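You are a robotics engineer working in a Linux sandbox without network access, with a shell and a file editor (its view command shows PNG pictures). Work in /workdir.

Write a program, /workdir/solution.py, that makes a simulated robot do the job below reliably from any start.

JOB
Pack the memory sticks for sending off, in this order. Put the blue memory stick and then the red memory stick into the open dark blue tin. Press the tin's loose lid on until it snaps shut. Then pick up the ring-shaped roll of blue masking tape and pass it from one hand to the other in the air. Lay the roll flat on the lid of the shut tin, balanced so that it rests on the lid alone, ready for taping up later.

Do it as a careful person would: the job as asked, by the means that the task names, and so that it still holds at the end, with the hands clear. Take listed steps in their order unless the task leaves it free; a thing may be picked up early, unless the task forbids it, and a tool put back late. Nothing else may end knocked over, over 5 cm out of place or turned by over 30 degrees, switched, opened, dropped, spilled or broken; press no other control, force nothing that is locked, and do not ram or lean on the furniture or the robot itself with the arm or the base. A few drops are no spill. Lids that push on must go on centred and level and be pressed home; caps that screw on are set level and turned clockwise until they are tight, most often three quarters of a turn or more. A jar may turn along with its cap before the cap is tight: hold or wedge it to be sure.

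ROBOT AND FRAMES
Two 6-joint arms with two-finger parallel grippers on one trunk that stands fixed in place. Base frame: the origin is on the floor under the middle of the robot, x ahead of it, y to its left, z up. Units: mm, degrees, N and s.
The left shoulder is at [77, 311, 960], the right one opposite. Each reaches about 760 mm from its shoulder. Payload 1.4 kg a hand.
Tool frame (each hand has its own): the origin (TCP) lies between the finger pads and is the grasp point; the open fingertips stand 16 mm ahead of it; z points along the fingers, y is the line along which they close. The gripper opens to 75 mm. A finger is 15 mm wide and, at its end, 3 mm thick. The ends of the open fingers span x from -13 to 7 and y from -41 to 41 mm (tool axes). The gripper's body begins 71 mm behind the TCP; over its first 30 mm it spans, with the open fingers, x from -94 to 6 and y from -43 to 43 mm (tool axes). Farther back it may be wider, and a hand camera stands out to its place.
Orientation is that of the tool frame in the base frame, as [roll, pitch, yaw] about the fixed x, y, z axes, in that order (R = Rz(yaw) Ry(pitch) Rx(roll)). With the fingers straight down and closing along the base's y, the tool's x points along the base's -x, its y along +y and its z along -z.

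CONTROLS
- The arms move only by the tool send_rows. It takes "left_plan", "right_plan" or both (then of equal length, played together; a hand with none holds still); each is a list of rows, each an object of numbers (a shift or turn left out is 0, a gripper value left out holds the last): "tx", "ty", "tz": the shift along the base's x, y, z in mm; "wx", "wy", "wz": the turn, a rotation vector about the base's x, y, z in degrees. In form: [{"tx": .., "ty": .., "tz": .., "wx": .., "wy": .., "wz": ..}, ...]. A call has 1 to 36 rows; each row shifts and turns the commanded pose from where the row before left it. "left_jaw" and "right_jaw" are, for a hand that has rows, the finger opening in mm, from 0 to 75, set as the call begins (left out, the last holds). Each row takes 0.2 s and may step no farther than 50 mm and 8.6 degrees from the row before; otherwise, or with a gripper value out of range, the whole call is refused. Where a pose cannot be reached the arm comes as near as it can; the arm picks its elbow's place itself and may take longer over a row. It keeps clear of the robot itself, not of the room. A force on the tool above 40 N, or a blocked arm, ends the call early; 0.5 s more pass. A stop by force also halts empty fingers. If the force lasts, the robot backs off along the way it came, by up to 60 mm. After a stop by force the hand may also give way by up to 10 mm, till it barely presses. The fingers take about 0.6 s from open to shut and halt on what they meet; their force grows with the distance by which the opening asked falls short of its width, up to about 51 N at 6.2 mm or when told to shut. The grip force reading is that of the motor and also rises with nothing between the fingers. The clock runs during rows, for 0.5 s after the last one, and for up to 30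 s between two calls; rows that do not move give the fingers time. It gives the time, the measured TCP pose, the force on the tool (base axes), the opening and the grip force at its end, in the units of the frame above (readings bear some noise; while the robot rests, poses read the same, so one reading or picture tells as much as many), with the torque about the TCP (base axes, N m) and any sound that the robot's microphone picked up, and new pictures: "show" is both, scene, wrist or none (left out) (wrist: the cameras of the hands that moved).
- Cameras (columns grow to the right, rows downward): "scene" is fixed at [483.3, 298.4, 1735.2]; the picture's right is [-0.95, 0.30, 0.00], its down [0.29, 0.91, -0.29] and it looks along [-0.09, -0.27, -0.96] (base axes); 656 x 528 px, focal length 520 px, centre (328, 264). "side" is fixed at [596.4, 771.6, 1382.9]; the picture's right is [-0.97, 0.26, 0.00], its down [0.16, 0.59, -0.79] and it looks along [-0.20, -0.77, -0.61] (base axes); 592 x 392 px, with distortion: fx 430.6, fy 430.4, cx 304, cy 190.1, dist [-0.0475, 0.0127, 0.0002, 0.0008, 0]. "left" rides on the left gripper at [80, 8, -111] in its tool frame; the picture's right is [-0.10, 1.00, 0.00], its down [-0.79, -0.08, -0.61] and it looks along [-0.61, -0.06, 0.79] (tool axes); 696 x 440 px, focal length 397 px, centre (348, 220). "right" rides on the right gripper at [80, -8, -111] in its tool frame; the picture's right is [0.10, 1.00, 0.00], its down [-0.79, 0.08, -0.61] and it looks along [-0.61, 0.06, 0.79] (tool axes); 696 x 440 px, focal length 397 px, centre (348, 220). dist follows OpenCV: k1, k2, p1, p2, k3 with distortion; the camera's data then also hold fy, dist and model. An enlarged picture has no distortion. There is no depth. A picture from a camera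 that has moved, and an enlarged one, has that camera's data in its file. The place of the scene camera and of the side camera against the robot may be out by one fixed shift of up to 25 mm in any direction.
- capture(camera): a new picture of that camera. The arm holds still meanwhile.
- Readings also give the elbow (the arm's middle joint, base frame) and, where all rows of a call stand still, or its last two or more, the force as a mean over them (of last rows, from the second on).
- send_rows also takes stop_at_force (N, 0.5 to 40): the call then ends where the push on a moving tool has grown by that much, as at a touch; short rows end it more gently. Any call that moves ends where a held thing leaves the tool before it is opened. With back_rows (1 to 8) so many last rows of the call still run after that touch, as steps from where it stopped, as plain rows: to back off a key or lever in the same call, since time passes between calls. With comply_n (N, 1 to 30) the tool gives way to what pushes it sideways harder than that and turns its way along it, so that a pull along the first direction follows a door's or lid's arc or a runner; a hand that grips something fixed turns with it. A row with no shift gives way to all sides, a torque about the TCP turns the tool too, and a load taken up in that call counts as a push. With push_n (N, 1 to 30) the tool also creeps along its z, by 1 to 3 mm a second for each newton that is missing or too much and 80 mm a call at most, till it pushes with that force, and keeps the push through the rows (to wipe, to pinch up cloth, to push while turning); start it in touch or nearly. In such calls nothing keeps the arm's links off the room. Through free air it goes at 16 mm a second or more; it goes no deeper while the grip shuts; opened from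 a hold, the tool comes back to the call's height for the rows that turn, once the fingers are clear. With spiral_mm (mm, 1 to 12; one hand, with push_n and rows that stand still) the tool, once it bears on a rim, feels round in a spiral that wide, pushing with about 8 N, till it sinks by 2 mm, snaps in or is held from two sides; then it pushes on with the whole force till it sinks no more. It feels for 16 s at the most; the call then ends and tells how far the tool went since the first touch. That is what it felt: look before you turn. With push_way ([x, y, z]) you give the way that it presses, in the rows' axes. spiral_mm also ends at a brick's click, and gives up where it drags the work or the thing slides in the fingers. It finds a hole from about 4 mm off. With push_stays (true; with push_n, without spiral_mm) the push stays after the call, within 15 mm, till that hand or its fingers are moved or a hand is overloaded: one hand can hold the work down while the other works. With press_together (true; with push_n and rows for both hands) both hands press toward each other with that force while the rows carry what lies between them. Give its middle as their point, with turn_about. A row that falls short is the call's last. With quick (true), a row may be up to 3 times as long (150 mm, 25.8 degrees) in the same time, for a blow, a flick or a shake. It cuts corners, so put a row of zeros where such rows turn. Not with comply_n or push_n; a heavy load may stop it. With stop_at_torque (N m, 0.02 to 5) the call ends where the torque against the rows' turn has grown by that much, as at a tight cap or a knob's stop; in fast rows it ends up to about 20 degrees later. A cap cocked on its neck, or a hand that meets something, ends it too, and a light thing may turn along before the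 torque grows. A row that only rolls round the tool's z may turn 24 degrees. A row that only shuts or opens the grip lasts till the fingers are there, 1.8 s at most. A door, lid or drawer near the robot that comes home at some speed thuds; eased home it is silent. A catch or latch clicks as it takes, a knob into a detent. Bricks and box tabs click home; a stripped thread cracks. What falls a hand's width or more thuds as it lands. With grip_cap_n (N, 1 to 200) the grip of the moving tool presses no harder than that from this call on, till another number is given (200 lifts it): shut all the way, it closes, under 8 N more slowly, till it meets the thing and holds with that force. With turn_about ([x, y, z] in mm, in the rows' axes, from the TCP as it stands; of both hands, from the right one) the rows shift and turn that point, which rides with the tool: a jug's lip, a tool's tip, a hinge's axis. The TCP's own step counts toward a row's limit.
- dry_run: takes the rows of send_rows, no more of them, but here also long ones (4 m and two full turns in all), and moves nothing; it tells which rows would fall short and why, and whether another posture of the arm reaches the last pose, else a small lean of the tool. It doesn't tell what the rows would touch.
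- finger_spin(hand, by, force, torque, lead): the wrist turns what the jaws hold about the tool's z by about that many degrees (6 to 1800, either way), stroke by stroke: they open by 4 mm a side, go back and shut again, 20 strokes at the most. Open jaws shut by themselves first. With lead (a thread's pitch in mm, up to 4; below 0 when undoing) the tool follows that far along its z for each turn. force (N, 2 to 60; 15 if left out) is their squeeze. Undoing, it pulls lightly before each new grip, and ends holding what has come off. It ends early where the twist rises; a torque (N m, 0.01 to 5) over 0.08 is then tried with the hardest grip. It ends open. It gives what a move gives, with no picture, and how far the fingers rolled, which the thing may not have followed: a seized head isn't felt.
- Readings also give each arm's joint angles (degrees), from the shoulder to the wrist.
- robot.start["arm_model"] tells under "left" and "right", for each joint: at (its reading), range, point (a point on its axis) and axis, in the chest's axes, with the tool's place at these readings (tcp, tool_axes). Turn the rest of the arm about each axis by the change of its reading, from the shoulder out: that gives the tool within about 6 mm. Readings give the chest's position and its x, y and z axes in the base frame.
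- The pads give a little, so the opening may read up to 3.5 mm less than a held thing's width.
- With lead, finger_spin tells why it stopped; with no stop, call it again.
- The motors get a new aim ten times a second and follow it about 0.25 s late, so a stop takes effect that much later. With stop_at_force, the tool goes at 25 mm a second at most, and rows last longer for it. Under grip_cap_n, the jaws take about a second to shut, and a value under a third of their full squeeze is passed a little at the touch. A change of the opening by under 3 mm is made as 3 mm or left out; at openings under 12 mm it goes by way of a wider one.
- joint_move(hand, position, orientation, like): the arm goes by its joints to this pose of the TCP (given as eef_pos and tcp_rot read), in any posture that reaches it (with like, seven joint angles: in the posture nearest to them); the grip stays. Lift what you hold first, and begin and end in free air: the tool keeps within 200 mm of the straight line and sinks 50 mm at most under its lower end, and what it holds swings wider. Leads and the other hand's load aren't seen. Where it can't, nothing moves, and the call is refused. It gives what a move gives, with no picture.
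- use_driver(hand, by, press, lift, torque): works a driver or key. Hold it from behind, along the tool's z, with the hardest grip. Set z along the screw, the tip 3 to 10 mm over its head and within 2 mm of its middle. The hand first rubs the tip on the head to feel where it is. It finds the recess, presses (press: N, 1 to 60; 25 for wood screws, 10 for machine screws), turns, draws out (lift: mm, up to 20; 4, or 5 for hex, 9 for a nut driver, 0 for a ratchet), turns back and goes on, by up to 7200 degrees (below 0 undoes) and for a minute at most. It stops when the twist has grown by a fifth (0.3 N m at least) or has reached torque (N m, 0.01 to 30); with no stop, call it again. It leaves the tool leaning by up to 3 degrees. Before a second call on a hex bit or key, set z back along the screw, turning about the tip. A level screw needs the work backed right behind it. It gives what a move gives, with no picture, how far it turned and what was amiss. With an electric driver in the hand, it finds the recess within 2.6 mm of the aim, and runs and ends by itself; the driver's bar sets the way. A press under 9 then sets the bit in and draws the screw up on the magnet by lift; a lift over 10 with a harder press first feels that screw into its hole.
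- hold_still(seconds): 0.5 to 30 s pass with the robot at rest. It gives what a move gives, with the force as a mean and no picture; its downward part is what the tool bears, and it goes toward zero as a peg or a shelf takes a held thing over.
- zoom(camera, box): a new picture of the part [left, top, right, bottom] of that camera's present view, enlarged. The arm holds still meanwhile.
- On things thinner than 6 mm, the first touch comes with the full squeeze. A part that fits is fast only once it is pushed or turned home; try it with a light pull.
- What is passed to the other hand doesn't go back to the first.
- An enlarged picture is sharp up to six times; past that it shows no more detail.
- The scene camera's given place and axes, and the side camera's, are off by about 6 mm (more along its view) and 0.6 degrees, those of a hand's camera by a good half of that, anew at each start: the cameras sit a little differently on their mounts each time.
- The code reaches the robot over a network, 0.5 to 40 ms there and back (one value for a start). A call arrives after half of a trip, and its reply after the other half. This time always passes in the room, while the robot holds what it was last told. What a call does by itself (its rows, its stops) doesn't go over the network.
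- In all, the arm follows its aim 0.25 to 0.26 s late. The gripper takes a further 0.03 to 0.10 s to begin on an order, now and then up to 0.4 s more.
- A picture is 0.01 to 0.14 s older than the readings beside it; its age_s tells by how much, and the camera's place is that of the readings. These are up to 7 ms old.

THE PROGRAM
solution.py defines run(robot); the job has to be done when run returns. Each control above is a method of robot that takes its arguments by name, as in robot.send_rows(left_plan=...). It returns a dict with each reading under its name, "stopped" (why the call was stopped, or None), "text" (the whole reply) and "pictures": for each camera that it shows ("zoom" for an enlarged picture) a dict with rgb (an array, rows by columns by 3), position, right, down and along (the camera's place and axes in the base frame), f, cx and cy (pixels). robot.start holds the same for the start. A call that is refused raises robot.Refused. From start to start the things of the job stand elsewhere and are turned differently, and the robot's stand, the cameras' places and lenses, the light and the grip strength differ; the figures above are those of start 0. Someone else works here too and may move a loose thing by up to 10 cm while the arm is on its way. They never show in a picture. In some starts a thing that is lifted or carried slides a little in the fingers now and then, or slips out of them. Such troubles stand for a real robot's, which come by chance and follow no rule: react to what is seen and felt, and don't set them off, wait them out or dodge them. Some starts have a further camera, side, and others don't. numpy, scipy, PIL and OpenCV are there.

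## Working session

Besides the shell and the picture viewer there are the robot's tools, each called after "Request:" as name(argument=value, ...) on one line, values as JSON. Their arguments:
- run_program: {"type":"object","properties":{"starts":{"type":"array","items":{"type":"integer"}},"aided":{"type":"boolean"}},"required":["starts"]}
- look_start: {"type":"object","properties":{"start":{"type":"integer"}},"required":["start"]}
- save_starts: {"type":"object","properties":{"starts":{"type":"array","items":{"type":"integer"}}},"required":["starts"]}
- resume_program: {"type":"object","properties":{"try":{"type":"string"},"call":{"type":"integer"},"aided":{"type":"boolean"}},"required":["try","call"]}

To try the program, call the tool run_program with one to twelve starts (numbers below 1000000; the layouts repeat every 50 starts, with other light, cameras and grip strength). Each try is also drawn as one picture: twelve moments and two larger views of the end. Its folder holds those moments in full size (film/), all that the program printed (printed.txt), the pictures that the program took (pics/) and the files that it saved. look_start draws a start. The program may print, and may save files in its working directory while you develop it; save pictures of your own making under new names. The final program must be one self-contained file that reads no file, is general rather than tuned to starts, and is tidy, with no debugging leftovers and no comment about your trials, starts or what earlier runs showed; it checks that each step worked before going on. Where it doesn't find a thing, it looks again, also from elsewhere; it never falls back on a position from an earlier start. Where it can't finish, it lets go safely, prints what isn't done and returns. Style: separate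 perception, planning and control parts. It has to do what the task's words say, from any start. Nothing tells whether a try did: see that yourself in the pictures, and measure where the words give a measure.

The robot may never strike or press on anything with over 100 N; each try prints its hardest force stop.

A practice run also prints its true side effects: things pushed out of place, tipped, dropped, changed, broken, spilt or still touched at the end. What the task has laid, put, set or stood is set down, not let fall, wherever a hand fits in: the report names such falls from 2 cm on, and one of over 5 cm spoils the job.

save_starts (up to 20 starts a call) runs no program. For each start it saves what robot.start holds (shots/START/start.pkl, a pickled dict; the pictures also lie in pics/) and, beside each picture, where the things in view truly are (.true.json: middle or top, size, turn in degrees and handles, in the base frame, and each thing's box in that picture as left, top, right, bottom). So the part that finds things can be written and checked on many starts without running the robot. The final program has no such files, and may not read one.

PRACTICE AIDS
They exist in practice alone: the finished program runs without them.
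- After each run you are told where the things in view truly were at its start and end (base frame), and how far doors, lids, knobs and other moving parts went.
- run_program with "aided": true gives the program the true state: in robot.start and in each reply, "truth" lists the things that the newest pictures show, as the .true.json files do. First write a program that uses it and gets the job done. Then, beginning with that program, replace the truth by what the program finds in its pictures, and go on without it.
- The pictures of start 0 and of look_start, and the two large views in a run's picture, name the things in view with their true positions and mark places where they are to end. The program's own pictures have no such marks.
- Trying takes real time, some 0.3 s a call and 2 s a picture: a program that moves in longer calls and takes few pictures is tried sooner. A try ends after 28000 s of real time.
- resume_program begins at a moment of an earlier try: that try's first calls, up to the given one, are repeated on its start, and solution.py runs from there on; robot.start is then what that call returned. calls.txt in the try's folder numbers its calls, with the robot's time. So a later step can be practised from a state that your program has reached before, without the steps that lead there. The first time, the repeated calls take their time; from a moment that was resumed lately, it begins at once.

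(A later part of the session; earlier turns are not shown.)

```bash
cd /workdir && cat src/p2* src/p3*
```

```text
# ======================================================================================
# Perception: finding things roughly
# ======================================================================================

@dataclass
class Sighting:
    frame: np.ndarray
    score: float


class TopView:
    """A picture's colour maps as seen from straight above, on a level plane."""

    def __init__(self, picture, camera, hidden, area, z, cell):
        (x0, x1), (y0, y1) = area
        self.x, self.y = np.meshgrid(np.arange(x0, x1, cell), np.arange(y0, y1, cell))
        self.eye, self.z, self.cell = camera[:3, 3], z, cell
        points = carry(inverse(camera), np.dstack([self.x, self.y, np.full_like(self.x, z)]))
        grid = (picture.project(points) - 0.5).astype(np.float32)
        self.seen = cv2.remap((hidden == 0).astype(np.float32), grid, None, cv2.INTER_NEAREST)
        self.seen[points[..., 2] < 30] = 0
        self.maps = {name: cv2.remap(values, grid, None, cv2.INTER_LINEAR)
                     for name, values in picture.maps.items()}

    def evidence(self, name, on_desk):
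        """For each region of a thing's pattern: its weight and a map from -1 (against) to 1 (for)."""
        maps = self.maps
        own = maps[SHAPES[name].colour]
        if name == "roll":
            return {"face": (0.55, 2 * own - 1), "around": (0.3, 1 - 2 * own), "bore": (0.15, 1 - 2 * own)}
        around = maps["wood"] - own if on_desk else 1 - 2 * own
        if name in ("lid", "shut tin"):
            face = 1 - 2 * (maps["wood"] + maps["red"] + maps["blue"])
            return {"face": (0.3, face), "band": (0.4, 2 * maps["red"] - 1), "around": (0.3, around)}
        if name == "tin":
            return {"face": (0.55, own + maps["red"] - maps["wood"]), "around": (0.45, around)}
        stroke = np.ones((int(3 / self.cell) * 2 + 1,) * 2, np.uint8)
        writing = cv2.morphologyEx(maps["light"], cv2.MORPH_TOPHAT, stroke)
        return {"face": (0.4, 2 * own - 1), "label": (0.2, np.minimum(6 * writing, 1) - 2 * maps["wood"]),
                "plug": (0.1, 1 - 2 * (maps["wood"] + maps["red"] + maps["cool"])),
                "around": (0.3, maps["wood"] - maps["red"] - maps["tape"] if on_desk else around)}

    def pattern(self, name, yaw, smear):
        """Masks of a thing's regions; smear is where its foot shows against its top."""
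        size_x, size_y, _ = SHAPES[name].size
        half = int((np.hypot(size_x, size_y) / 2 + 8 + length(smear)) / self.cell)
        x, y = np.meshgrid(*[np.arange(-half, half + 1) * self.cell] * 2)
        cos, sin = np.cos(np.radians(yaw)), np.sin(np.radians(yaw))

        def local(part):
            dx, dy = x - part * smear[0], y - part * smear[1]
            return cos * dx + sin * dy, cos * dy - sin * dx

        def edge(u, v):
            if "stick" in name:
                return np.minimum(outside_by(u - 6, v, 44, 18, 2), outside_by(u + 22, v, 12, 12, 1))
            return outside_by(u, v, size_x, size_y, SHAPES[name].radius)

        u, v = local(0)
        top = edge(u, v)
        whole = np.min([edge(*local(part)) for part in (0, 0.5, 1)], axis=0)
        regions = {"face": top < -1, "around": (whole > 1.5) & (whole < 7)}
        if name == "roll":
            regions["face"] &= top > -14
            regions["bore"] = (top < -17) & (top > -26)
        elif name in ("lid", "shut tin"):
            band = outside_by(u + 32.7, v, 14.5, 48, 0)
            regions["band"] = band < -1
            regions["face"] &= band > 2
        elif name == "tin":
            regions["face"] &= top > -12
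        else:
            regions["label"] = outside_by(u - 6, v, 32, 8, 0) < 0
            regions["plug"] = regions["face"] & (u < -18)
            regions["face"] &= (u > -15) & ~regions["label"]
        return regions

    def search(self, name, allowed, count=1, on_desk=True):
        """The best places of a thing whose top lies in this plane, best first."""
        shape = SHAPES[name]
        height = shape.size[2]
        middle = np.array([self.x.mean(), self.y.mean()])
        smear = (self.eye[:2] - middle) * height / max(self.eye[2] - self.z + height, 30)
        evidence = {region: (weight, (np.clip(values, -1, 1) * self.seen).astype(np.float32))
                    for region, (weight, values) in self.evidence(name, on_desk).items()}
        yaws = np.arange(0, shape.period, 10.0) if shape.period else np.zeros(1)
        scores = []
        for yaw in yaws:
            means = {region: cv2.filter2D(evidence[region][1], -1, mask.astype(np.float32) / max(mask.sum(), 1),
                                          borderType=cv2.BORDER_CONSTANT)
                     for region, mask in self.pattern(name, yaw, smear).items()}
            total = sum(evidence[region][0] * mean for region, mean in means.items())
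            scores.append(0.7 * total + 0.3 * np.minimum(means["face"], means["around"]))
        scores = np.array(scores)
        peaks = np.where(allowed(self.x, self.y), scores.max(0), -1)
        sightings = []
        for _ in range(count):
            row, column = np.unravel_index(peaks.argmax(), peaks.shape)
            x, y, k = self.x[row, column], self.y[row, column], scores[:, row, column].argmax()
            before, best, after = scores[[k - 1, k, (k + 1) % len(yaws)], row, column]
            yaw = yaws[k] + 5 * (before - after) / min(before - 2 * best + after, -1e-6)
            sightings.append(Sighting(flat_pose(x, y, self.z - height, yaw), float(peaks[row, column])))
            peaks[np.hypot(self.x - x, self.y - y) < 40] = -1
        return sightings


# ======================================================================================
# Perception: measuring things exactly
# ======================================================================================

# Spreads of a thing's pose (x, y, z and the turns about them).
ROUGH = np.array([40, 40, 0.1, 0.1, 0.1, 30])       # flat, but otherwise hardly known
NUDGED = np.array([2, 2, 0, 0, 0, 2.5])             # it may have been touched
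LOOSE = np.array([2, 2, 2, 3, 3, 3])                # between the fingers, or not surely flat
SLIPPED = np.array([6, 0.5, 6, 2, 12, 2])           # it may have slid between the fingers


@dataclass
class Fit:
    """A thing's pose in a camera's frame, and what its lines in the picture tell about that pose."""
    view: np.ndarray
    information: np.ndarray
    gradient: np.ndarray
    count: int              # points of its lines that were found where they belong
    support: float          # their share of those that should show


def thing_lines(picture, name, view):
    shape = SHAPES[name]
    lines = [(*picture.line_in_view(line, view), line.kind, shape.colour, line.spread) for line in shape.lines]
    if shape.outline:
        lines.append((*picture.silhouette(shape.body, view), "border", shape.colour, 0.15))
    return lines


def finger_lines(picture, opening, view):
    lines = []
    for side in (-1, 1):
        points, across = picture.silhouette(finger_end(side, opening), view, 2.0)
        lines.append((points[points[:, 2] > -2], across[points[:, 2] > -2], "border", "black", 0.05))
    return lines


def weigh_matches(picture, view, matches, scale):
    """Robust normal equations for a nudge of view; each line may lie a little off as a whole."""
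    information, gradient, count = np.zeros((6, 6)), np.zeros(6), 0
    for points, across, targets, spread in matches:
        seen = carry(view, points)
        misses = ((targets - picture.project(seen)) * across).sum(1)
        zoom = picture.focal[0] / seen[:, 2:]
        push = zoom * np.c_[across, -(across * seen[:, :2]).sum(1) / seen[:, 2]]
        slopes = np.c_[push, np.radians(np.cross(seen - view[:3, 3], push)), np.ones(len(seen))]
        weights = 1 / (1 + (misses / scale) ** 2) ** 2 / max(1, len(seen) / 40) / (0.3 + spread) ** 2
        normal, pull = slopes.T @ (weights[:, None] * slopes), slopes.T @ (weights * misses)
        firmness = normal[6, 6] + 1 / ((spread * zoom.mean()) ** 2 + 0.15 ** 2)
        information += normal[:6, :6] - np.outer(normal[:6, 6], normal[:6, 6]) / firmness
        gradient += pull[:6] - normal[:6, 6] * pull[6] / firmness
        count += int((np.abs(misses - pull[6] / firmness) < 1 + spread * zoom.mean()).sum())
    return information, gradient, count


def fit_lines(picture, lines_at, hidden, start, expected, covariance, reach):
    """Moves a model from start till its lines lie on those in the picture."""
    view, firmness = start, np.linalg.inv(covariance + 1e-4 * np.eye(6))
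    for reach in np.geomspace(max(reach, 3), 2.5, 5):
        matches, due = [], 0
        for points, across, kind, colour, spread in lines_at(view):
            pixels = picture.project(carry(view, points))
            shown = picture.shows(pixels, hidden)
            if shown.sum() >= 5:
                targets, found = picture.seek(pixels[shown], across[shown], reach, kind, colour)
                due += shown.sum()
                if found.any():
                    matches.append((points[shown][found], across[shown][found], targets[found], spread))
        for scale in reach * np.array([1, 0.7, 0.5, 0.4]):
            information, gradient, _ = weigh_matches(picture, view, matches, scale)
            view = nudged(view, np.linalg.solve(information + firmness,
                                                gradient + firmness @ difference(expected, view)))
    information, gradient, count = weigh_matches(picture, view, matches, 1.0)
    return Fit(view, information, gradient, count, count / max(due, 1))


class World:
    """A Kalman filter over where the things lie and how far the arms' readings and the cameras are out."""

    JOINTS = np.array([1.0, 1.5, 2.5, 3.0, 1.5, 2.5])       # error of the joint readings
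    DRIFT = np.array([0.12, 0.12, 0.15, 0.4, 0.3, 0.4])     # its change from one posture to another
    WOBBLE = np.array([1.4, 1.4, 1.4, 0.4, 0.4, 0.4])       # error of the tool that changes as it moves
    HAND_MOUNT = np.array([4, 4, 4, 0.4, 0.4, 0.4])         # error of a camera's given place
    FIXED_MOUNT = np.array([18, 18, 18, 0.7, 0.7, 0.7])

    def __init__(self, start):
        chest = np.array(start["chest position"])
        self.kinematics = {hand: Kinematics(start["arm_model"][hand], chest) for hand in HANDS}
        self.fixed_cameras = [camera for camera in ("scene", "side") if camera in start["pictures"]]
        spreads = {"desk": [5.0], **{name: ROUGH for name in SHAPES}}
        spreads.update({(camera, "mount"): self.FIXED_MOUNT for camera in self.fixed_cameras})
        for hand in HANDS:
            spreads.update({(hand, "joints"): self.JOINTS, (hand, "wobble"): self.WOBBLE,
                            (hand, "mount"): self.HAND_MOUNT})
        ends = np.cumsum([len(spread) for spread in spreads.values()])
        self.part = {key: slice(end - len(spreads[key]), end) for key, end in zip(spreads, ends)}
        self.state = np.zeros(ends[-1])
        self.covariance = np.diag(np.concatenate(list(spreads.values())) ** 2)
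        self.anchors = {}       # for each thing: what bears it (the desk, a hand, the tin) and its pose there
        self.readings, self.joints, self.openings, self.elbows = {}, {}, {}, {}
        self.note(start)
        self.measured_at = dict(self.joints)
        self.mounts = {camera: Picture(start["pictures"][camera]).pose for camera in (*HANDS, *self.fixed_cameras)}
        for hand in HANDS:
            self.mounts[hand] = inverse(self.readings[hand]) @ self.mounts[hand]
            self._bound_errors(hand)

    def _bound_errors(self, hand):
        """The joints' errors largely cancel at the fingertips, which lie within millimetres of their reading."""
        arm = self.kinematics[hand]
        joints = arm.joints_for(tool_pose(arm.base + (420, 0, NOMINAL_DESK_Z), 0, 15))
        near = Fit(arm.forward(joints), np.diag([1, 1, 1, 0, 0, 0]) / 4.0 ** 2, np.zeros(6), 0, 1.0)
        self.absorb(lambda state: arm.forward(joints + self.joint_errors(hand, state)), near)

    def note(self, reply):
        for hand in HANDS:
            rotation = Rotation.from_euler("xyz", reply[f"{hand}_tcp_rot"], degrees=True).as_matrix()
            self.joints[hand] = np.array(reply[f"{hand}_joint angles"])[Kinematics.MOVING]
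            self.note_reading(hand, pose(reply[f"{hand}_eef_pos"], rotation))
            self.openings[hand] = reply[f"{hand}_opening"]
            self.elbows[hand] = np.array(reply[f"{hand}_elbow"])

    def note_reading(self, hand, reading):
        self.readings[hand] = reading
        joints = self.kinematics[hand].joints_for(reading)
        if joints is not None:
            self.joints[hand] = joints

    def _value(self, key, state=None):
        return (self.state if state is None else state)[self.part[key]]

    def desk(self, state=None):
        return NOMINAL_DESK_Z + self._value("desk", state)[0]

    def joint_errors(self, hand, state=None):
        return self._value((hand, "joints"), state)

    def tool(self, hand, state=None):
        frame = self.kinematics[hand].forward(self.joints[hand] + self.joint_errors(hand, state))
        return nudged(frame, self._value((hand, "wobble"), state))

    def joints_for(self, hand, tool):
        """The joint readings at which the tool truly has this pose; None if it is too far away."""
        joints = self.kinematics[hand].joints_for(nudged(tool, -self._value((hand, "wobble"))))
        return None if joints is None else joints - self.joint_errors(hand)

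    def slack(self, hand, tool):
        joints = self.joints_for(hand, tool)
        return -99.0 if joints is None else self.kinematics[hand].room(joints)

    def mount(self, camera, state=None):
        return nudged(self.mounts[camera], self._value((camera, "mount"), state))

    def camera(self, camera, state=None):
        mount = self.mount(camera, state)
        return self.tool(camera, state) @ mount if camera in HANDS else mount

    def frame(self, name, state=None):
        """The pose of the desk's top, of a hand or of a thing."""
        if name == "desk":
            return pose((0, 0, self.desk(state)))
        if name in HANDS:
            return self.tool(name, state)
        return self.frame(self.bearer(name), state) @ self.on_bearer(name, state)

    def bearer(self, name):
        return self.anchors[name][0] if name in self.anchors else None

    def on_bearer(self, name, state=None):
        return nudged(self.anchors[name][1], self._value(name, state))

    def moves_with(self, name, other):
        return name == other or name in self.anchors and self.moves_with(self.bearer(name), other)

    def load(self, hand):
        return next((name for name in self.anchors if self.bearer(name) == hand), None)

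    def put(self, name, frame, bearer, spread):
        """Begins anew with a thing at this pose."""
        self.anchors[name] = bearer, inverse(self.frame(bearer)) @ frame
        part = self.part[name]
        self.state[part] = self.covariance[part, :] = self.covariance[:, part] = 0
        self.loosen(name, spread)

    def forget(self, name):
        for other in [other for other in self.anchors if self.bearer(other) == name]:
            self.forget(other)
        self.anchors.pop(name, None)

    def loosen(self, key, spread):
        self.covariance[self.part[key], self.part[key]] += np.diag(np.square(spread))

    def allow_for_motion(self):
        """What was learned about an arm fades as its posture changes."""
        for hand in HANDS:
            way = np.abs(self.joints[hand] - self.measured_at[hand]).max()
            if way > 0.2:
                kept, part = 0.93 * np.exp(-way / 25), self.part[hand, "wobble"]
                self.state[part] *= kept
                self.covariance[part, :] *= kept
                self.covariance[:, part] *= kept
                self.loosen((hand, "wobble"), self.WOBBLE * np.sqrt(1 - kept ** 2))
                self.loosen((hand, "joints"), self.DRIFT * np.sqrt(min(way, 90) / 60))
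                self.measured_at[hand] = self.joints[hand]

    def view_of(self, name, camera):
        return lambda state: inverse(self.camera(camera, state)) @ self.frame(name, state)

    @staticmethod
    def _slopes(view_at, state):
        view = view_at(state)
        return np.array([difference(view_at(state + 0.01 * unit), view) / 0.01 for unit in np.eye(len(state))]).T

    def expect(self, view_at):
        """The pose that view_at gives for the present state, and its covariance."""
        slopes = self._slopes(view_at, self.state)
        return view_at(self.state), slopes @ self.covariance @ slopes.T

    @staticmethod
    def surprise(fit, view, covariance):
        """By how many standard deviations a fit departs from an expected pose."""
        information = fit.information + 1e-4 * np.eye(6)
        pull = fit.gradient - fit.information @ difference(view, fit.view)
        return np.sqrt(abs(pull @ np.linalg.solve(information + information @ covariance @ information, pull)))

    def absorb(self, view_at, fit):
        state = self.state
        for _ in range(2):
            slopes = self._slopes(view_at, state)
            miss = difference(view_at(state), fit.view) + slopes @ (self.state - state)
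            spread = self.covariance @ slopes.T
            gain = spread @ np.linalg.inv(np.eye(6) + fit.information @ slopes @ spread)
            state = self.state + gain @ (fit.gradient - fit.information @ miss)
        covariance = self.covariance - gain @ fit.information @ spread.T
        self.state, self.covariance = state, (covariance + covariance.T) / 2
```

```bash
cd /workdir && cat src/p4*
```

```text
# ======================================================================================
# Perception: looking
# ======================================================================================

WORK_AREA = ((220, 780), (-500, 520))       # x and y range in which things are sought


class View:
    """One picture, and the measuring of things in it."""

    def __init__(self, world, camera, picture):
        self.world, self.camera, self.picture = world, camera, picture
        if camera in HANDS:
            world.note_reading(camera, picture.pose @ inverse(world.mounts[camera]))
        world.allow_for_motion()

    def cover(self, parts, margin=3):
        to_camera = inverse(self.world.camera(self.camera))
        return self.picture.cover([carry(to_camera, part) for part in parts], margin)

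    def robot_parts(self):
        world, parts = self.world, []
        joint = box(*[(-45, 45)] * 3)
        for hand in HANDS:
            tool = world.tool(hand)
            parts += [carry(tool, part) for part in gripper_parts(world.openings[hand])]
            if hand != self.camera:
                wrist = carry(tool, world.kinematics[hand].wrist)
                parts += [carry(tool, CAMERA_BOX), np.vstack([joint + wrist, joint + wrist + (0, 0, 70),
                                                              joint + world.elbows[hand]])]
        return parts

    def hidden(self, name):
        """Mask of where the robot or another thing would hide this thing."""
        world = self.world
        eye, to_thing = world.camera(self.camera)[:3, 3], inverse(world.frame(name))

        def distance(thing):
            return length(carry(world.frame(thing), (0, 0, SHAPES[thing].size[2])) - eye)

        def hides(other):
            if world.moves_with(name, other) or other in STICKS and world.bearer(other) == "tin":
                return False
            return world.bearer(other) in (*HANDS, name) or distance(other) < distance(name)

        parts = [part for part in self.robot_parts() if carry(to_thing, part)[:, 2].max() > SHAPES[name].size[2]]
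        mask = self.cover(parts + [carry(world.frame(other), SHAPES[other].body)
                                   for other in world.anchors if hides(other)])
        if name in STICKS and world.bearer(name) == "tin":
            mask |= cv2.dilate(1 - self.cover([carry(world.frame("tin"), TIN_MOUTH)], 0), np.ones((5, 5), np.uint8))
        return mask

    def shows(self, name):
        """The share of a thing that should be in plain sight."""
        points = carry(self.world.view_of(name, self.camera)(None), SHAPES[name].body)
        return (self.picture.shows(self.picture.project(points), self.hidden(name)) & (points[:, 2] > 30)).mean()

    def measure_fingers(self):
        """Learns from the fingertips where the camera sits on the hand."""
        world, picture = self.world, self.picture

        def view_at(state):
            return inverse(world.mount(self.camera, state))

        expected, covariance = world.expect(view_at)
        fit = fit_lines(picture, lambda view: finger_lines(picture, world.openings[self.camera], view),
                        np.zeros(picture.rgb.shape[:2], np.uint8), expected, expected, covariance,
                        min(8 * np.sqrt(np.trace(covariance[:3, :3])), 24))
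        if fit.support > 0.7:
            world.absorb(view_at, fit)
        return fit.support > 0.7

    def unclaimed(self, name, frame):
        """A function that tells which places, given in a frame, aren't known to be another thing's."""
        world = self.world
        others = [(inverse(frame) @ world.frame(other))[:3, 3] for other in world.anchors
                  if other != name and name not in STICKS]
        return lambda x, y: np.all([np.hypot(x - a, y - b) > 25 for a, b, level in others if abs(level) < 3]
                                   + [np.isfinite(x)], axis=0)

    def candidates(self, name, count):
        """The best rough matches of a thing all over the desk."""
        top = TopView(self.picture, self.world.camera(self.camera), self.cover(self.robot_parts()),
                      WORK_AREA, self.world.desk() + SHAPES[name].size[2], 2.0)
        return top.search(name, self.unclaimed(name, self.world.frame("desk")), count)

    def sight(self, name, radius):
        """The best rough match of a thing in its own plane, within radius of where it is believed to be."""
        world, shape = self.world, SHAPES[name]
        frame, half = world.frame(name), radius + shape.size[0] / 2 + 20
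        top = TopView(self.picture, inverse(frame) @ world.camera(self.camera), self.hidden(name),
                      [(-half, half)] * 2, shape.size[2], 1.0 if half < 120 else 1.5)
        unclaimed = self.unclaimed(name, frame)
        best, = top.search(name, lambda x, y: (np.hypot(x, y) < radius) & unclaimed(x, y),
                           on_desk=world.bearer(name) == "desk")
        yaw = wrap(yaw_of(best.frame), shape.period) if shape.period else 0
        return Sighting(frame @ flat_pose(*best.frame[:3, 3], yaw), best.score)

    def expect(self, name, freedom=np.zeros(6)):
        """A thing's pose in the camera's frame and its covariance, given some more freedom on its bearer."""
        world = self.world
        expected, covariance = world.expect(world.view_of(name, self.camera))
        axes = np.kron(np.eye(2), world.view_of(world.bearer(name), self.camera)(None)[:3, :3]) * freedom
        return expected, covariance + axes @ axes.T

    def fit(self, name, start=None, freedom=np.zeros(6)):
        """Fits a thing's lines, beginning where it is believed to be or at another pose."""
        picture = self.picture
        expected, covariance = self.expect(name, freedom)
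        doubt = np.sqrt(np.trace(covariance[:3, :3])) + np.radians(np.sqrt(np.trace(covariance[3:, 3:]))) * 30
        if start is not None:
            expected, doubt = inverse(self.world.camera(self.camera)) @ start, 2.0
        reach = min(2 * doubt, 7) * picture.focal[0] / max(expected[2, 3], 50)
        return fit_lines(picture, lambda view: thing_lines(picture, name, view), self.hidden(name),
                         expected, expected, covariance, reach)

    def measure(self, name, radius=0):
        """Measures a thing where it is believed to be or, failing that, within radius; tells if it was there."""
        world = self.world
        freedom = SLIPPED if world.bearer(name) in HANDS else ROUGH
        at_rest, moved = self.expect(name), self.expect(name, freedom)

        def credit(fit):
            return (fit.count >= 20) * (fit.support - np.clip((world.surprise(fit, *moved) - 4) / 15, 0, 0.2))

        fits = [self.fit(name)]
        if radius and (credit(fits[0]) < 0.85 or world.surprise(fits[0], *at_rest) > 4):
            sighting = self.sight(name, radius)
            fits.append(self.fit(name, None, freedom))
            for shift in ((0, 0), (6, 0), (-6, 0), (0, 6), (0, -6)):
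                if sighting.score > 0.25 and (shift == (0, 0) or max(map(credit, fits)) < 0.88):
                    fits.append(self.fit(name, sighting.frame @ pose((*shift, 0)), freedom))
        best = max(fits, key=credit)
        askew = world.surprise(best, *moved) > 7
        if credit(best) < 0.6 or askew and "tin" in name:
            return False
        if world.surprise(best, *at_rest) > 5:
            world.loosen(name, freedom + 3 * LOOSE * askew)
        world.absorb(world.view_of(name, self.camera), best)
        return True


class Eyes:
    """Takes pictures and keeps the world's estimate up to date."""

    LIKELY, CERTAIN = 0.98, 1.3     # quality of a match: its lines' support plus half its colours' score

    def __init__(self, robot, world):
        self.robot, self.world = robot, world

    def view(self, camera):
        return View(self.world, camera, Picture(self.robot.capture(camera=camera)["pictures"][camera]))

    def enlarge(self, view, frame, radius):
        """A closer view of what lies within radius of a pose."""
        picture = view.picture
        point = carry(inverse(self.world.camera(view.camera)), frame[:3, 3])
        size = np.array([picture.width, picture.height])
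        half = np.clip(radius * picture.focal[0] / point[2] / picture.height, 1 / 12, 0.5) * size
        middle = np.clip(picture.project(point), half, size - half)
        corners = np.r_[middle - half, middle + half].round().astype(int).tolist()
        reply = self.robot.zoom(camera=view.camera, box=corners)
        return View(self.world, view.camera, Picture(reply["pictures"]["zoom"], picture.wood))

    def find(self, name, view, guesses=()):
        """Seeks a thing all over the desk, and near guesses (pose, bearer); tells if it was found."""
        world, matches = self.world, []
        places = [(sighting.frame, "desk", 12) for sighting in view.candidates(name, 4) if sighting.score > 0.25]
        for frame, bearer, radius in places + [(*guess, 35) for guess in guesses]:
            world.put(name, frame, bearer, ROUGH)
            close = self.enlarge(view, frame, SHAPES[name].size[0] / 2 + radius + 18)
            sighting = close.sight(name, radius)
            fit = close.fit(name, sighting.frame)
            matches.append((fit.support + sighting.score / 2, sighting.frame, bearer, fit))
            if matches[-1][0] > self.CERTAIN:
                break
        quality, frame, bearer, fit = max(matches, key=lambda match: match[0], default=[0] * 4)
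        if quality < self.LIKELY:
            world.forget(name)
            return False
        world.put(name, frame, bearer, ROUGH)
        world.absorb(world.view_of(name, view.camera), fit)
        return True

    def free_desk(self, view):
        """A function that tells which points lie over desk that has none but the known things on it."""
        world, maps = self.world, view.picture.maps
        known = view.cover([carry(world.frame(name), SHAPES[name].body) for name in world.anchors], 4)
        taken = ((maps["wood"] < 0.5) | (maps["light"] < -0.9)) & (known == 0)

        def is_free(points):
            points = np.c_[points[:, :2], np.full(len(points), world.desk())]
            return view.picture.shows(view.picture.project(carry(inverse(world.camera(view.camera)), points)), taken)

        return is_free
```

```bash
cd /workdir && cat src/p5*
```

```text
# ======================================================================================
# Planning: grips and goals
# ======================================================================================

CARRY_HEIGHT = 45.0         # of the lowest part of a hand or its load over the desk, on the way
TURN_OVER = pose((0, 0, SHAPES["roll"].size[2]), turn((180, 0, 0)))     # the roll's frame, seen from its other face


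@dataclass
class Grip:
    tool: np.ndarray        # in the thing's frame
    width: float            # of what lies between the fingers
    opening: float          # before they shut
    force: float
    cost: float
    style: tuple = ()       # grips of one style differ only by a turn of the roll


@dataclass
class Transfer:
    """A hand takes a thing and brings it to goal, a pose in the bearer's frame; then another hand may go on."""
    name: str
    hand: str
    grip: Grip
    bearer: str
    goal: np.ndarray
    merit: float = 0.0
    then: "Transfer" = None


def touching(point, heading, pitch):
    """The tool with the lowest edge of its fingertips at point's height."""
    tool = tool_pose(point + turn((0, 0, heading)) @ (5 * np.sin(np.radians(pitch)), 0, 0), heading, pitch)
    return raised(tool, point[2] - carry(tool, finger_end(1, 0))[:, 2].min())


def make_grips():
    def grip(point, heading, pitch, width, opening, cost=0.0, force=20.0, style=()):
        return Grip(touching(point, heading, pitch), width, opening, force, cost + abs(pitch - 15) / 10, style)

    product, pitches = itertools.product, (-10, 0, 10, 17, 24, 30, 36)
    stick = [grip((0, 0, 0), heading, pitch, 56, opening, (72 - opening) / 2)
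             for heading, pitch, opening in product((90, -90), pitches, (72, 64))]
    stick += [grip((6, 0, 0), heading, pitch, 18, 40, 5) for heading, pitch in product((0, 180), pitches)]
    lid = [grip((x, 0, 0), heading, pitch, 61, opening, abs(x) / 8 + (OPEN - opening) / 2)
           for x, heading, pitch, opening in product((0, -20, 20), (0, 180), pitches, (OPEN, 68))]
    tin = [grip((x, 0, 7), heading, pitch, 60, OPEN, abs(x) / 8)
           for x, heading, pitch in product((0, -20, 20), (0, 180), pitches)]
    roll = [grip(turn((0, 0, angle)) @ (47, 0, 8), angle - 90 * side, pitch, 18, 44, force=35, style=(side, pitch))
            for angle, side, pitch in product(range(0, 360, 15), (1, -1), (10, 20, 30))]
    return {"blue stick": stick, "red stick": stick, "lid": lid, "tin": tin, "shut tin": tin, "roll": roll}


GRIPS = make_grips()
BEARERS = {"blue stick": "tin", "red stick": "tin", "lid": "tin", "roll": "shut tin"}      # in the job's order
GOALS = {   # where each thing belongs, in its bearer's frame; the sticks lie side by side
    **{name: [flat_pose(0, y, TIN_FLOOR, yaw) for y in (-12, 12) for yaw in (0, 180)] for name in STICKS},
    "lid": [flat_pose(0, 0, 18, yaw) for yaw in (0, 180)],
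    "roll": [flat_pose(0, 0, 20, yaw) for yaw in range(0, 360, 15)],
}


def release_opening(name, grip):
    """Inside the tin there is little room to open the fingers."""
    return grip.width + 7 if name in STICKS else grip.opening


@functools.lru_cache(None)
def gripper_points(opening):
    """Points all over the gripper and its camera, in the tool frame."""
    blocks = [share * part[:, None] + (1 - share) * part for part in (*gripper_parts(opening), CAMERA_BOX)
              for share in (0.12, 0.25, 0.38, 0.5)]
    return np.unique(np.vstack([block.reshape(-1, 3) for block in blocks]).round(), axis=0)


def bulk(world, hand, opening):
    """Points of a hand and its load, in the tool frame."""
    load = world.load(hand)
    parts = [carry(world.on_bearer(load), SHAPES[load].body)] if load else []
    return np.vstack([gripper_points(round(opening)), *parts])


def clearance(points, layout):
    """The least distance from points to the things of a layout; below 0 if they reach into one."""
    least = 99.0
    points = points[points[:, 2] < points[:, 2].min() + 70]
    for name, frame in layout.items():
        shape = SHAPES[name]
        x, y, z = carry(inverse(frame), points).T
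        aside, above = outside_by(x, y, *shape.size[:2], shape.radius), z - shape.size[2]
        if shape.wall:
            aside = np.maximum(aside, -aside - shape.wall)
        apart = np.where(np.minimum(aside, above) > 0, np.hypot(aside, above), np.maximum(aside, above))
        least = min(least, apart.min())
    return least


def without(layout, *names):
    return {name: frame for name, frame in layout.items() if name not in names}


# ======================================================================================
# Planning: what to move where
# ======================================================================================

class Planner:
    """Chooses hands, grips and places. A layout gives the poses of the things that are not in a hand."""

    TIGHT, EASY, AMPLE = 2.0, 7.0, 12.0         # slack of the joints

    def __init__(self, world):
        self.world = world
        self.is_free = lambda points: np.ones(len(points), bool)
        self.taker = None                       # the hand that the roll has been passed to

    def layout(self):
        world = self.world
        return {name: world.frame(name) for name in world.anchors
                if not any(world.moves_with(name, hand) for hand in HANDS)}

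    def ease(self, hand, tool):
        """The slack that an arm has at a pose and on the way down to it."""
        slack = self.world.slack(hand, tool)
        return slack if slack < 0 else min(slack, self.world.slack(hand, raised(tool, 30)))

    def holds(self, name, layout, hands=HANDS):
        """The ways to take a thing, as transfers without a goal, best first."""
        found, others = [], without(layout, name)
        for hand, grip in itertools.product(hands, GRIPS[name]):
            tool = layout[name] @ grip.tool
            ease = self.ease(hand, tool)
            if ease >= self.TIGHT:
                points = carry(tool, gripper_points(grip.opening))
                room = clearance(points, others)
                if room > 1.5:
                    clutter = 1 - self.is_free(points[points[:, 2] < points[:, 2].min() + 25]).mean()
                    merit = min(ease, 16) / 2 + min(room, 8) - grip.cost - 10 * clutter
                    found.append(Transfer(name, hand, grip, None, None, merit))
        return sorted(found, key=lambda hold: -hold.merit)

    def complete(self, holds, layout, bearer, goals, margin):
        """The best transfer that begins with one of these holds and ends at one of the goals, or None."""
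        base, best = layout[bearer] if bearer in layout else self.world.frame(bearer), None
        for hold, goal in itertools.product(holds, goals):
            if best and hold.merit + 13 <= best.merit:
                break
            tool = base @ goal @ hold.grip.tool
            ease = self.ease(hold.hand, tool)
            if ease >= margin:
                others = without(layout, *[name for name in layout if self.world.moves_with(name, hold.name)])
                inside = STICKS if hold.name not in STICKS and bearer != "desk" else ()
                room = min(clearance(carry(tool, gripper_points(release_opening(hold.name, hold.grip))), others),
                           clearance(carry(base @ goal, SHAPES[hold.name].body), without(others, bearer, *inside)))
                merit = hold.merit + min(ease, 16) / 2 + min(room, 5)
                if room > 1 and (best is None or merit > best.merit):
                    best = replace(hold, bearer=bearer, goal=goal, merit=merit)
        return best

    def meetings(self, giver):
        """Poses for passing the roll: nearly upright and low between the arms, a face to each hand."""
        side = 1 if giver == "left" else -1
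        middle = np.mean([arm.base for arm in self.world.kinematics.values()], axis=0)
        for ahead, facing in itertools.product((370, 430), (70, 90, 110)):
            ring = pose(middle + (ahead, 0, 0), turn((0, 0, side * facing)) @ turn((0, 80, 0)))
            ring = shifted(ring, -12.5 * ring[:3, 2])
            yield raised(ring, self.world.desk() + 65 - carry(ring, SHAPES["roll"].body)[:, 2].min())

    def passing(self, layout, margin):
        """The best way for one hand to take up the roll and for the other to lay it down, or None."""
        world, options = self.world, []

        def in_reach(hand, ring, by_style):
            for grip in GRIPS["roll"]:
                tool = ring @ grip.tool
                slack = world.slack(hand, tool) if by_style.get(grip.style) else 0
                if slack > self.EASY and carry(tool, gripper_points(grip.opening))[:, 2].min() > world.desk() + 40:
                    yield by_style[grip.style].merit + min(slack, 20), tool, grip

        for giver, taker in (HANDS, HANDS[::-1]):
            takes = {hold.grip.style: hold for hold in reversed(self.holds("roll", layout, [giver]))}
            lays = {grip.style: self.complete([Transfer("roll", taker, grip, None, None, -grip.cost)], layout,
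                                              BEARERS["roll"], GOALS["roll"], margin)
                    for grip in GRIPS["roll"][:6] if takes}
            for ring in self.meetings(giver) if any(lays.values()) else ():
                for give, get in itertools.product(in_reach(giver, ring, takes),
                                                   in_reach(taker, ring @ TURN_OVER, lays)):
                    options.append((give[0] + get[0], give[1], takes[give[2].style], get[1], lays[get[2].style]))
        for merit, giving, take, getting, lay in sorted(options, key=lambda option: -option[0]):
            if length(giving[:3, 3] - getting[:3, 3]) > 60:
                points = gripper_points(take.grip.opening)
                if cKDTree(carry(giving, points)).query(carry(getting, points))[0].min() > 30:
                    ring = giving @ inverse(take.grip.tool)
                    grip = replace(lay.grip, tool=inverse(ring @ TURN_OVER) @ getting)
                    lay = replace(lay, grip=grip, goal=lay.goal @ lay.grip.tool @ inverse(grip.tool))
                    return replace(take, bearer="desk", goal=inverse(world.frame("desk")) @ ring, then=lay)
        return None

    def in_turn(self, names, layout, margin):
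        """The first of the transfers that bring these things where they belong, or None if any fails."""
        layout, plans = dict(layout), []
        for name in names:
            if name == "roll" and "tin" in layout:
                layout = {**without(layout, "tin", "lid", *STICKS), "shut tin": layout["tin"]}
            if name == "roll" and not self.taker:
                plans.append(self.passing(layout, margin))
            else:
                holds = self.holds(name, layout, [self.taker] if name == "roll" else HANDS)
                plans.append(self.complete(holds, layout, BEARERS[name], GOALS[name], margin))
            if plans[-1] is None:
                return None
            layout[name] = layout[BEARERS[name]] @ plans[-1].goal
        return plans[0]

    def spots(self, name, near):
        """Free places for a thing in the desk's frame, those first that differ least from a pose."""
        world, shape = self.world, SHAPES[name]
        others = {other: frame for other, frame in self.layout().items() if not world.moves_with(other, name)}
        outline = rounded_solid(shape.size[0] + 30, shape.size[1] + 30, shape.radius + 15,
                                [(inset, 0) for inset in (0, 10, 20)], 6)
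        shifts, turns = range(-200, 201, 20), range(-80, 81, 20) if shape.period else range(-180, 180, 45)
        for x, y, yaw in sorted(itertools.product(shifts, shifts, turns),
                                key=lambda move: np.hypot(*move[:2]) / 50 + abs(move[2]) / 35):
            spot = flat_pose(near[0, 3] + x, near[1, 3] + y, 0, yaw_of(near) + yaw)
            points = carry(world.frame("desk") @ spot, outline)
            if self.is_free(points).mean() > 0.98 and clearance(points, others) > 3:
                yield spot

    def make_room(self, moved, names):
        """A transfer of one thing across the desk after which all of these things can be dealt with, or None."""
        world, layout = self.world, self.layout()
        holds = self.holds(moved, layout, [self.taker] if moved == "roll" and self.taker else HANDS)[:20]
        for spot in itertools.islice(self.spots(moved, layout[moved]), 600 if holds else 0):
            move = world.frame("desk") @ spot @ inverse(layout[moved])
            after = {name: move @ frame if world.moves_with(name, moved) else frame for name, frame in layout.items()}
            plan = self.complete(holds, layout, "desk", [spot], self.EASY)
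            if plan and self.in_turn(names, after, self.AMPLE):
                return plan
        return None

    def next_transfer(self, names):
        """What to move next so as to get these things where they belong."""
        layout, first = self.layout(), names[:1]
        names = first + [name for name in names[1:] if name in layout and self.holds(name, without(layout, "tin"))]
        plan = (self.in_turn(names, layout, self.EASY) or self.make_room(BEARERS[names[0]], names)
                or self.in_turn(first, layout, self.TIGHT))
        for moved in sorted(layout, key=lambda name: (name != BEARERS[names[0]], name != names[0])):
            plan = plan or self.make_room(moved, first)
        if plan is None:
            raise StepFailed(f"no way was found to move the {names[0]}")
        return plan

    def as_held(self, plan):
        """A transfer with its grip as it has turned out."""
        return replace(plan, grip=replace(plan.grip, tool=inverse(self.world.on_bearer(plan.name))))

    def set_aside(self, plan, near):
        """A transfer of a held thing to a free place on the desk."""
        for spot in self.spots(plan.name, near):
            aside = self.complete([self.as_held(plan)], self.layout(), "desk", [spot], self.EASY)
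            if aside:
                return aside
        raise StepFailed(f"no place was found for the {plan.name}")

    # Poses on the way

    def parked(self, hand):
        base = self.world.kinematics[hand].base
        offset = np.array([180, 160 * np.sign(base[1]), self.world.desk() + 195])
        return tool_pose(base + offset, np.degrees(np.arctan2(offset[1], offset[0])), 0)

    def sweep(self, hand):
        """Poses from which a hand's camera overlooks its half of the desk."""
        base = self.world.kinematics[hand].base
        return [tool_pose(np.array([base[0] + 270, base[1] * share, self.world.desk() + 180]), 0, -10)
                for share in (0.95, 0.3)]

    def facing(self, hand, point, short_by=0.0, depth=0.0):
        """The steepest easy pose of the fingertips at a point, or short of it; they may press on by depth."""
        way = point - self.world.kinematics[hand].base
        heading = np.degrees(np.arctan2(way[1], way[0]))
        tools = [touching(point - turn((0, 0, heading))[:, 0] * short_by, heading, pitch) for pitch in range(0, 41, 5)]
        return max(tools, key=lambda tool: min(self.ease(hand, tool), self.world.slack(hand, raised(tool, -depth)),
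                                               self.AMPLE))

    def viewpoint(self, hand, name):
        """A pose from which an empty hand has a good look at a thing."""
        top = carry(self.world.frame(name), (0, 0, SHAPES[name].size[2]))
        return self.facing(hand, top + (0, 0, CARRY_HEIGHT + 10), short_by=35)

    def nearest_hand(self, name):
        return min(HANDS, key=lambda hand: length((self.world.frame(name)[:3, 3] - self.world.kinematics[hand].base)[:2]))

    def over(self, hand, tool):
        """The tool raised to where the hand and its load pass over everything."""
        points = carry(tool, bulk(self.world, hand, OPEN))
        floor = self.world.desk() + CARRY_HEIGHT
        return raised(tool, max(floor - points[:, 2].min(), self.hover_height(hand, tool, OPEN) + 5))

    def hover_height(self, hand, tool, opening):
        """How far over a pose the hand and its load have room to settle."""
        points, layout = carry(tool, bulk(self.world, hand, opening)), self.layout()
        return next((height for height in range(14, 60, 3) if clearance(points + (0, 0, height), layout) > 12), 60)

    def beside(self, hand, name, tool):
        """A pose near the tool's goal from which the camera looks past the load at what will bear it."""
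        tool = self.over(hand, tool)
        across = tool[:3, 1] * (1, 1, 0)
        back = np.cross((0, 0, 1), across)
        offset = self.world.on_bearer(name)[1, 3]
        if name in STICKS:
            return shifted(tool, 35 * back + (0, 0, 10))
        sides = [np.sign(offset)] if abs(offset) > 20 else [1, -1]
        return max((shifted(tool, (offset + 85 * side) * across + way * back) for side in sides for way in (45, 75)),
                   key=lambda view: min(self.world.slack(hand, view), self.AMPLE))
```

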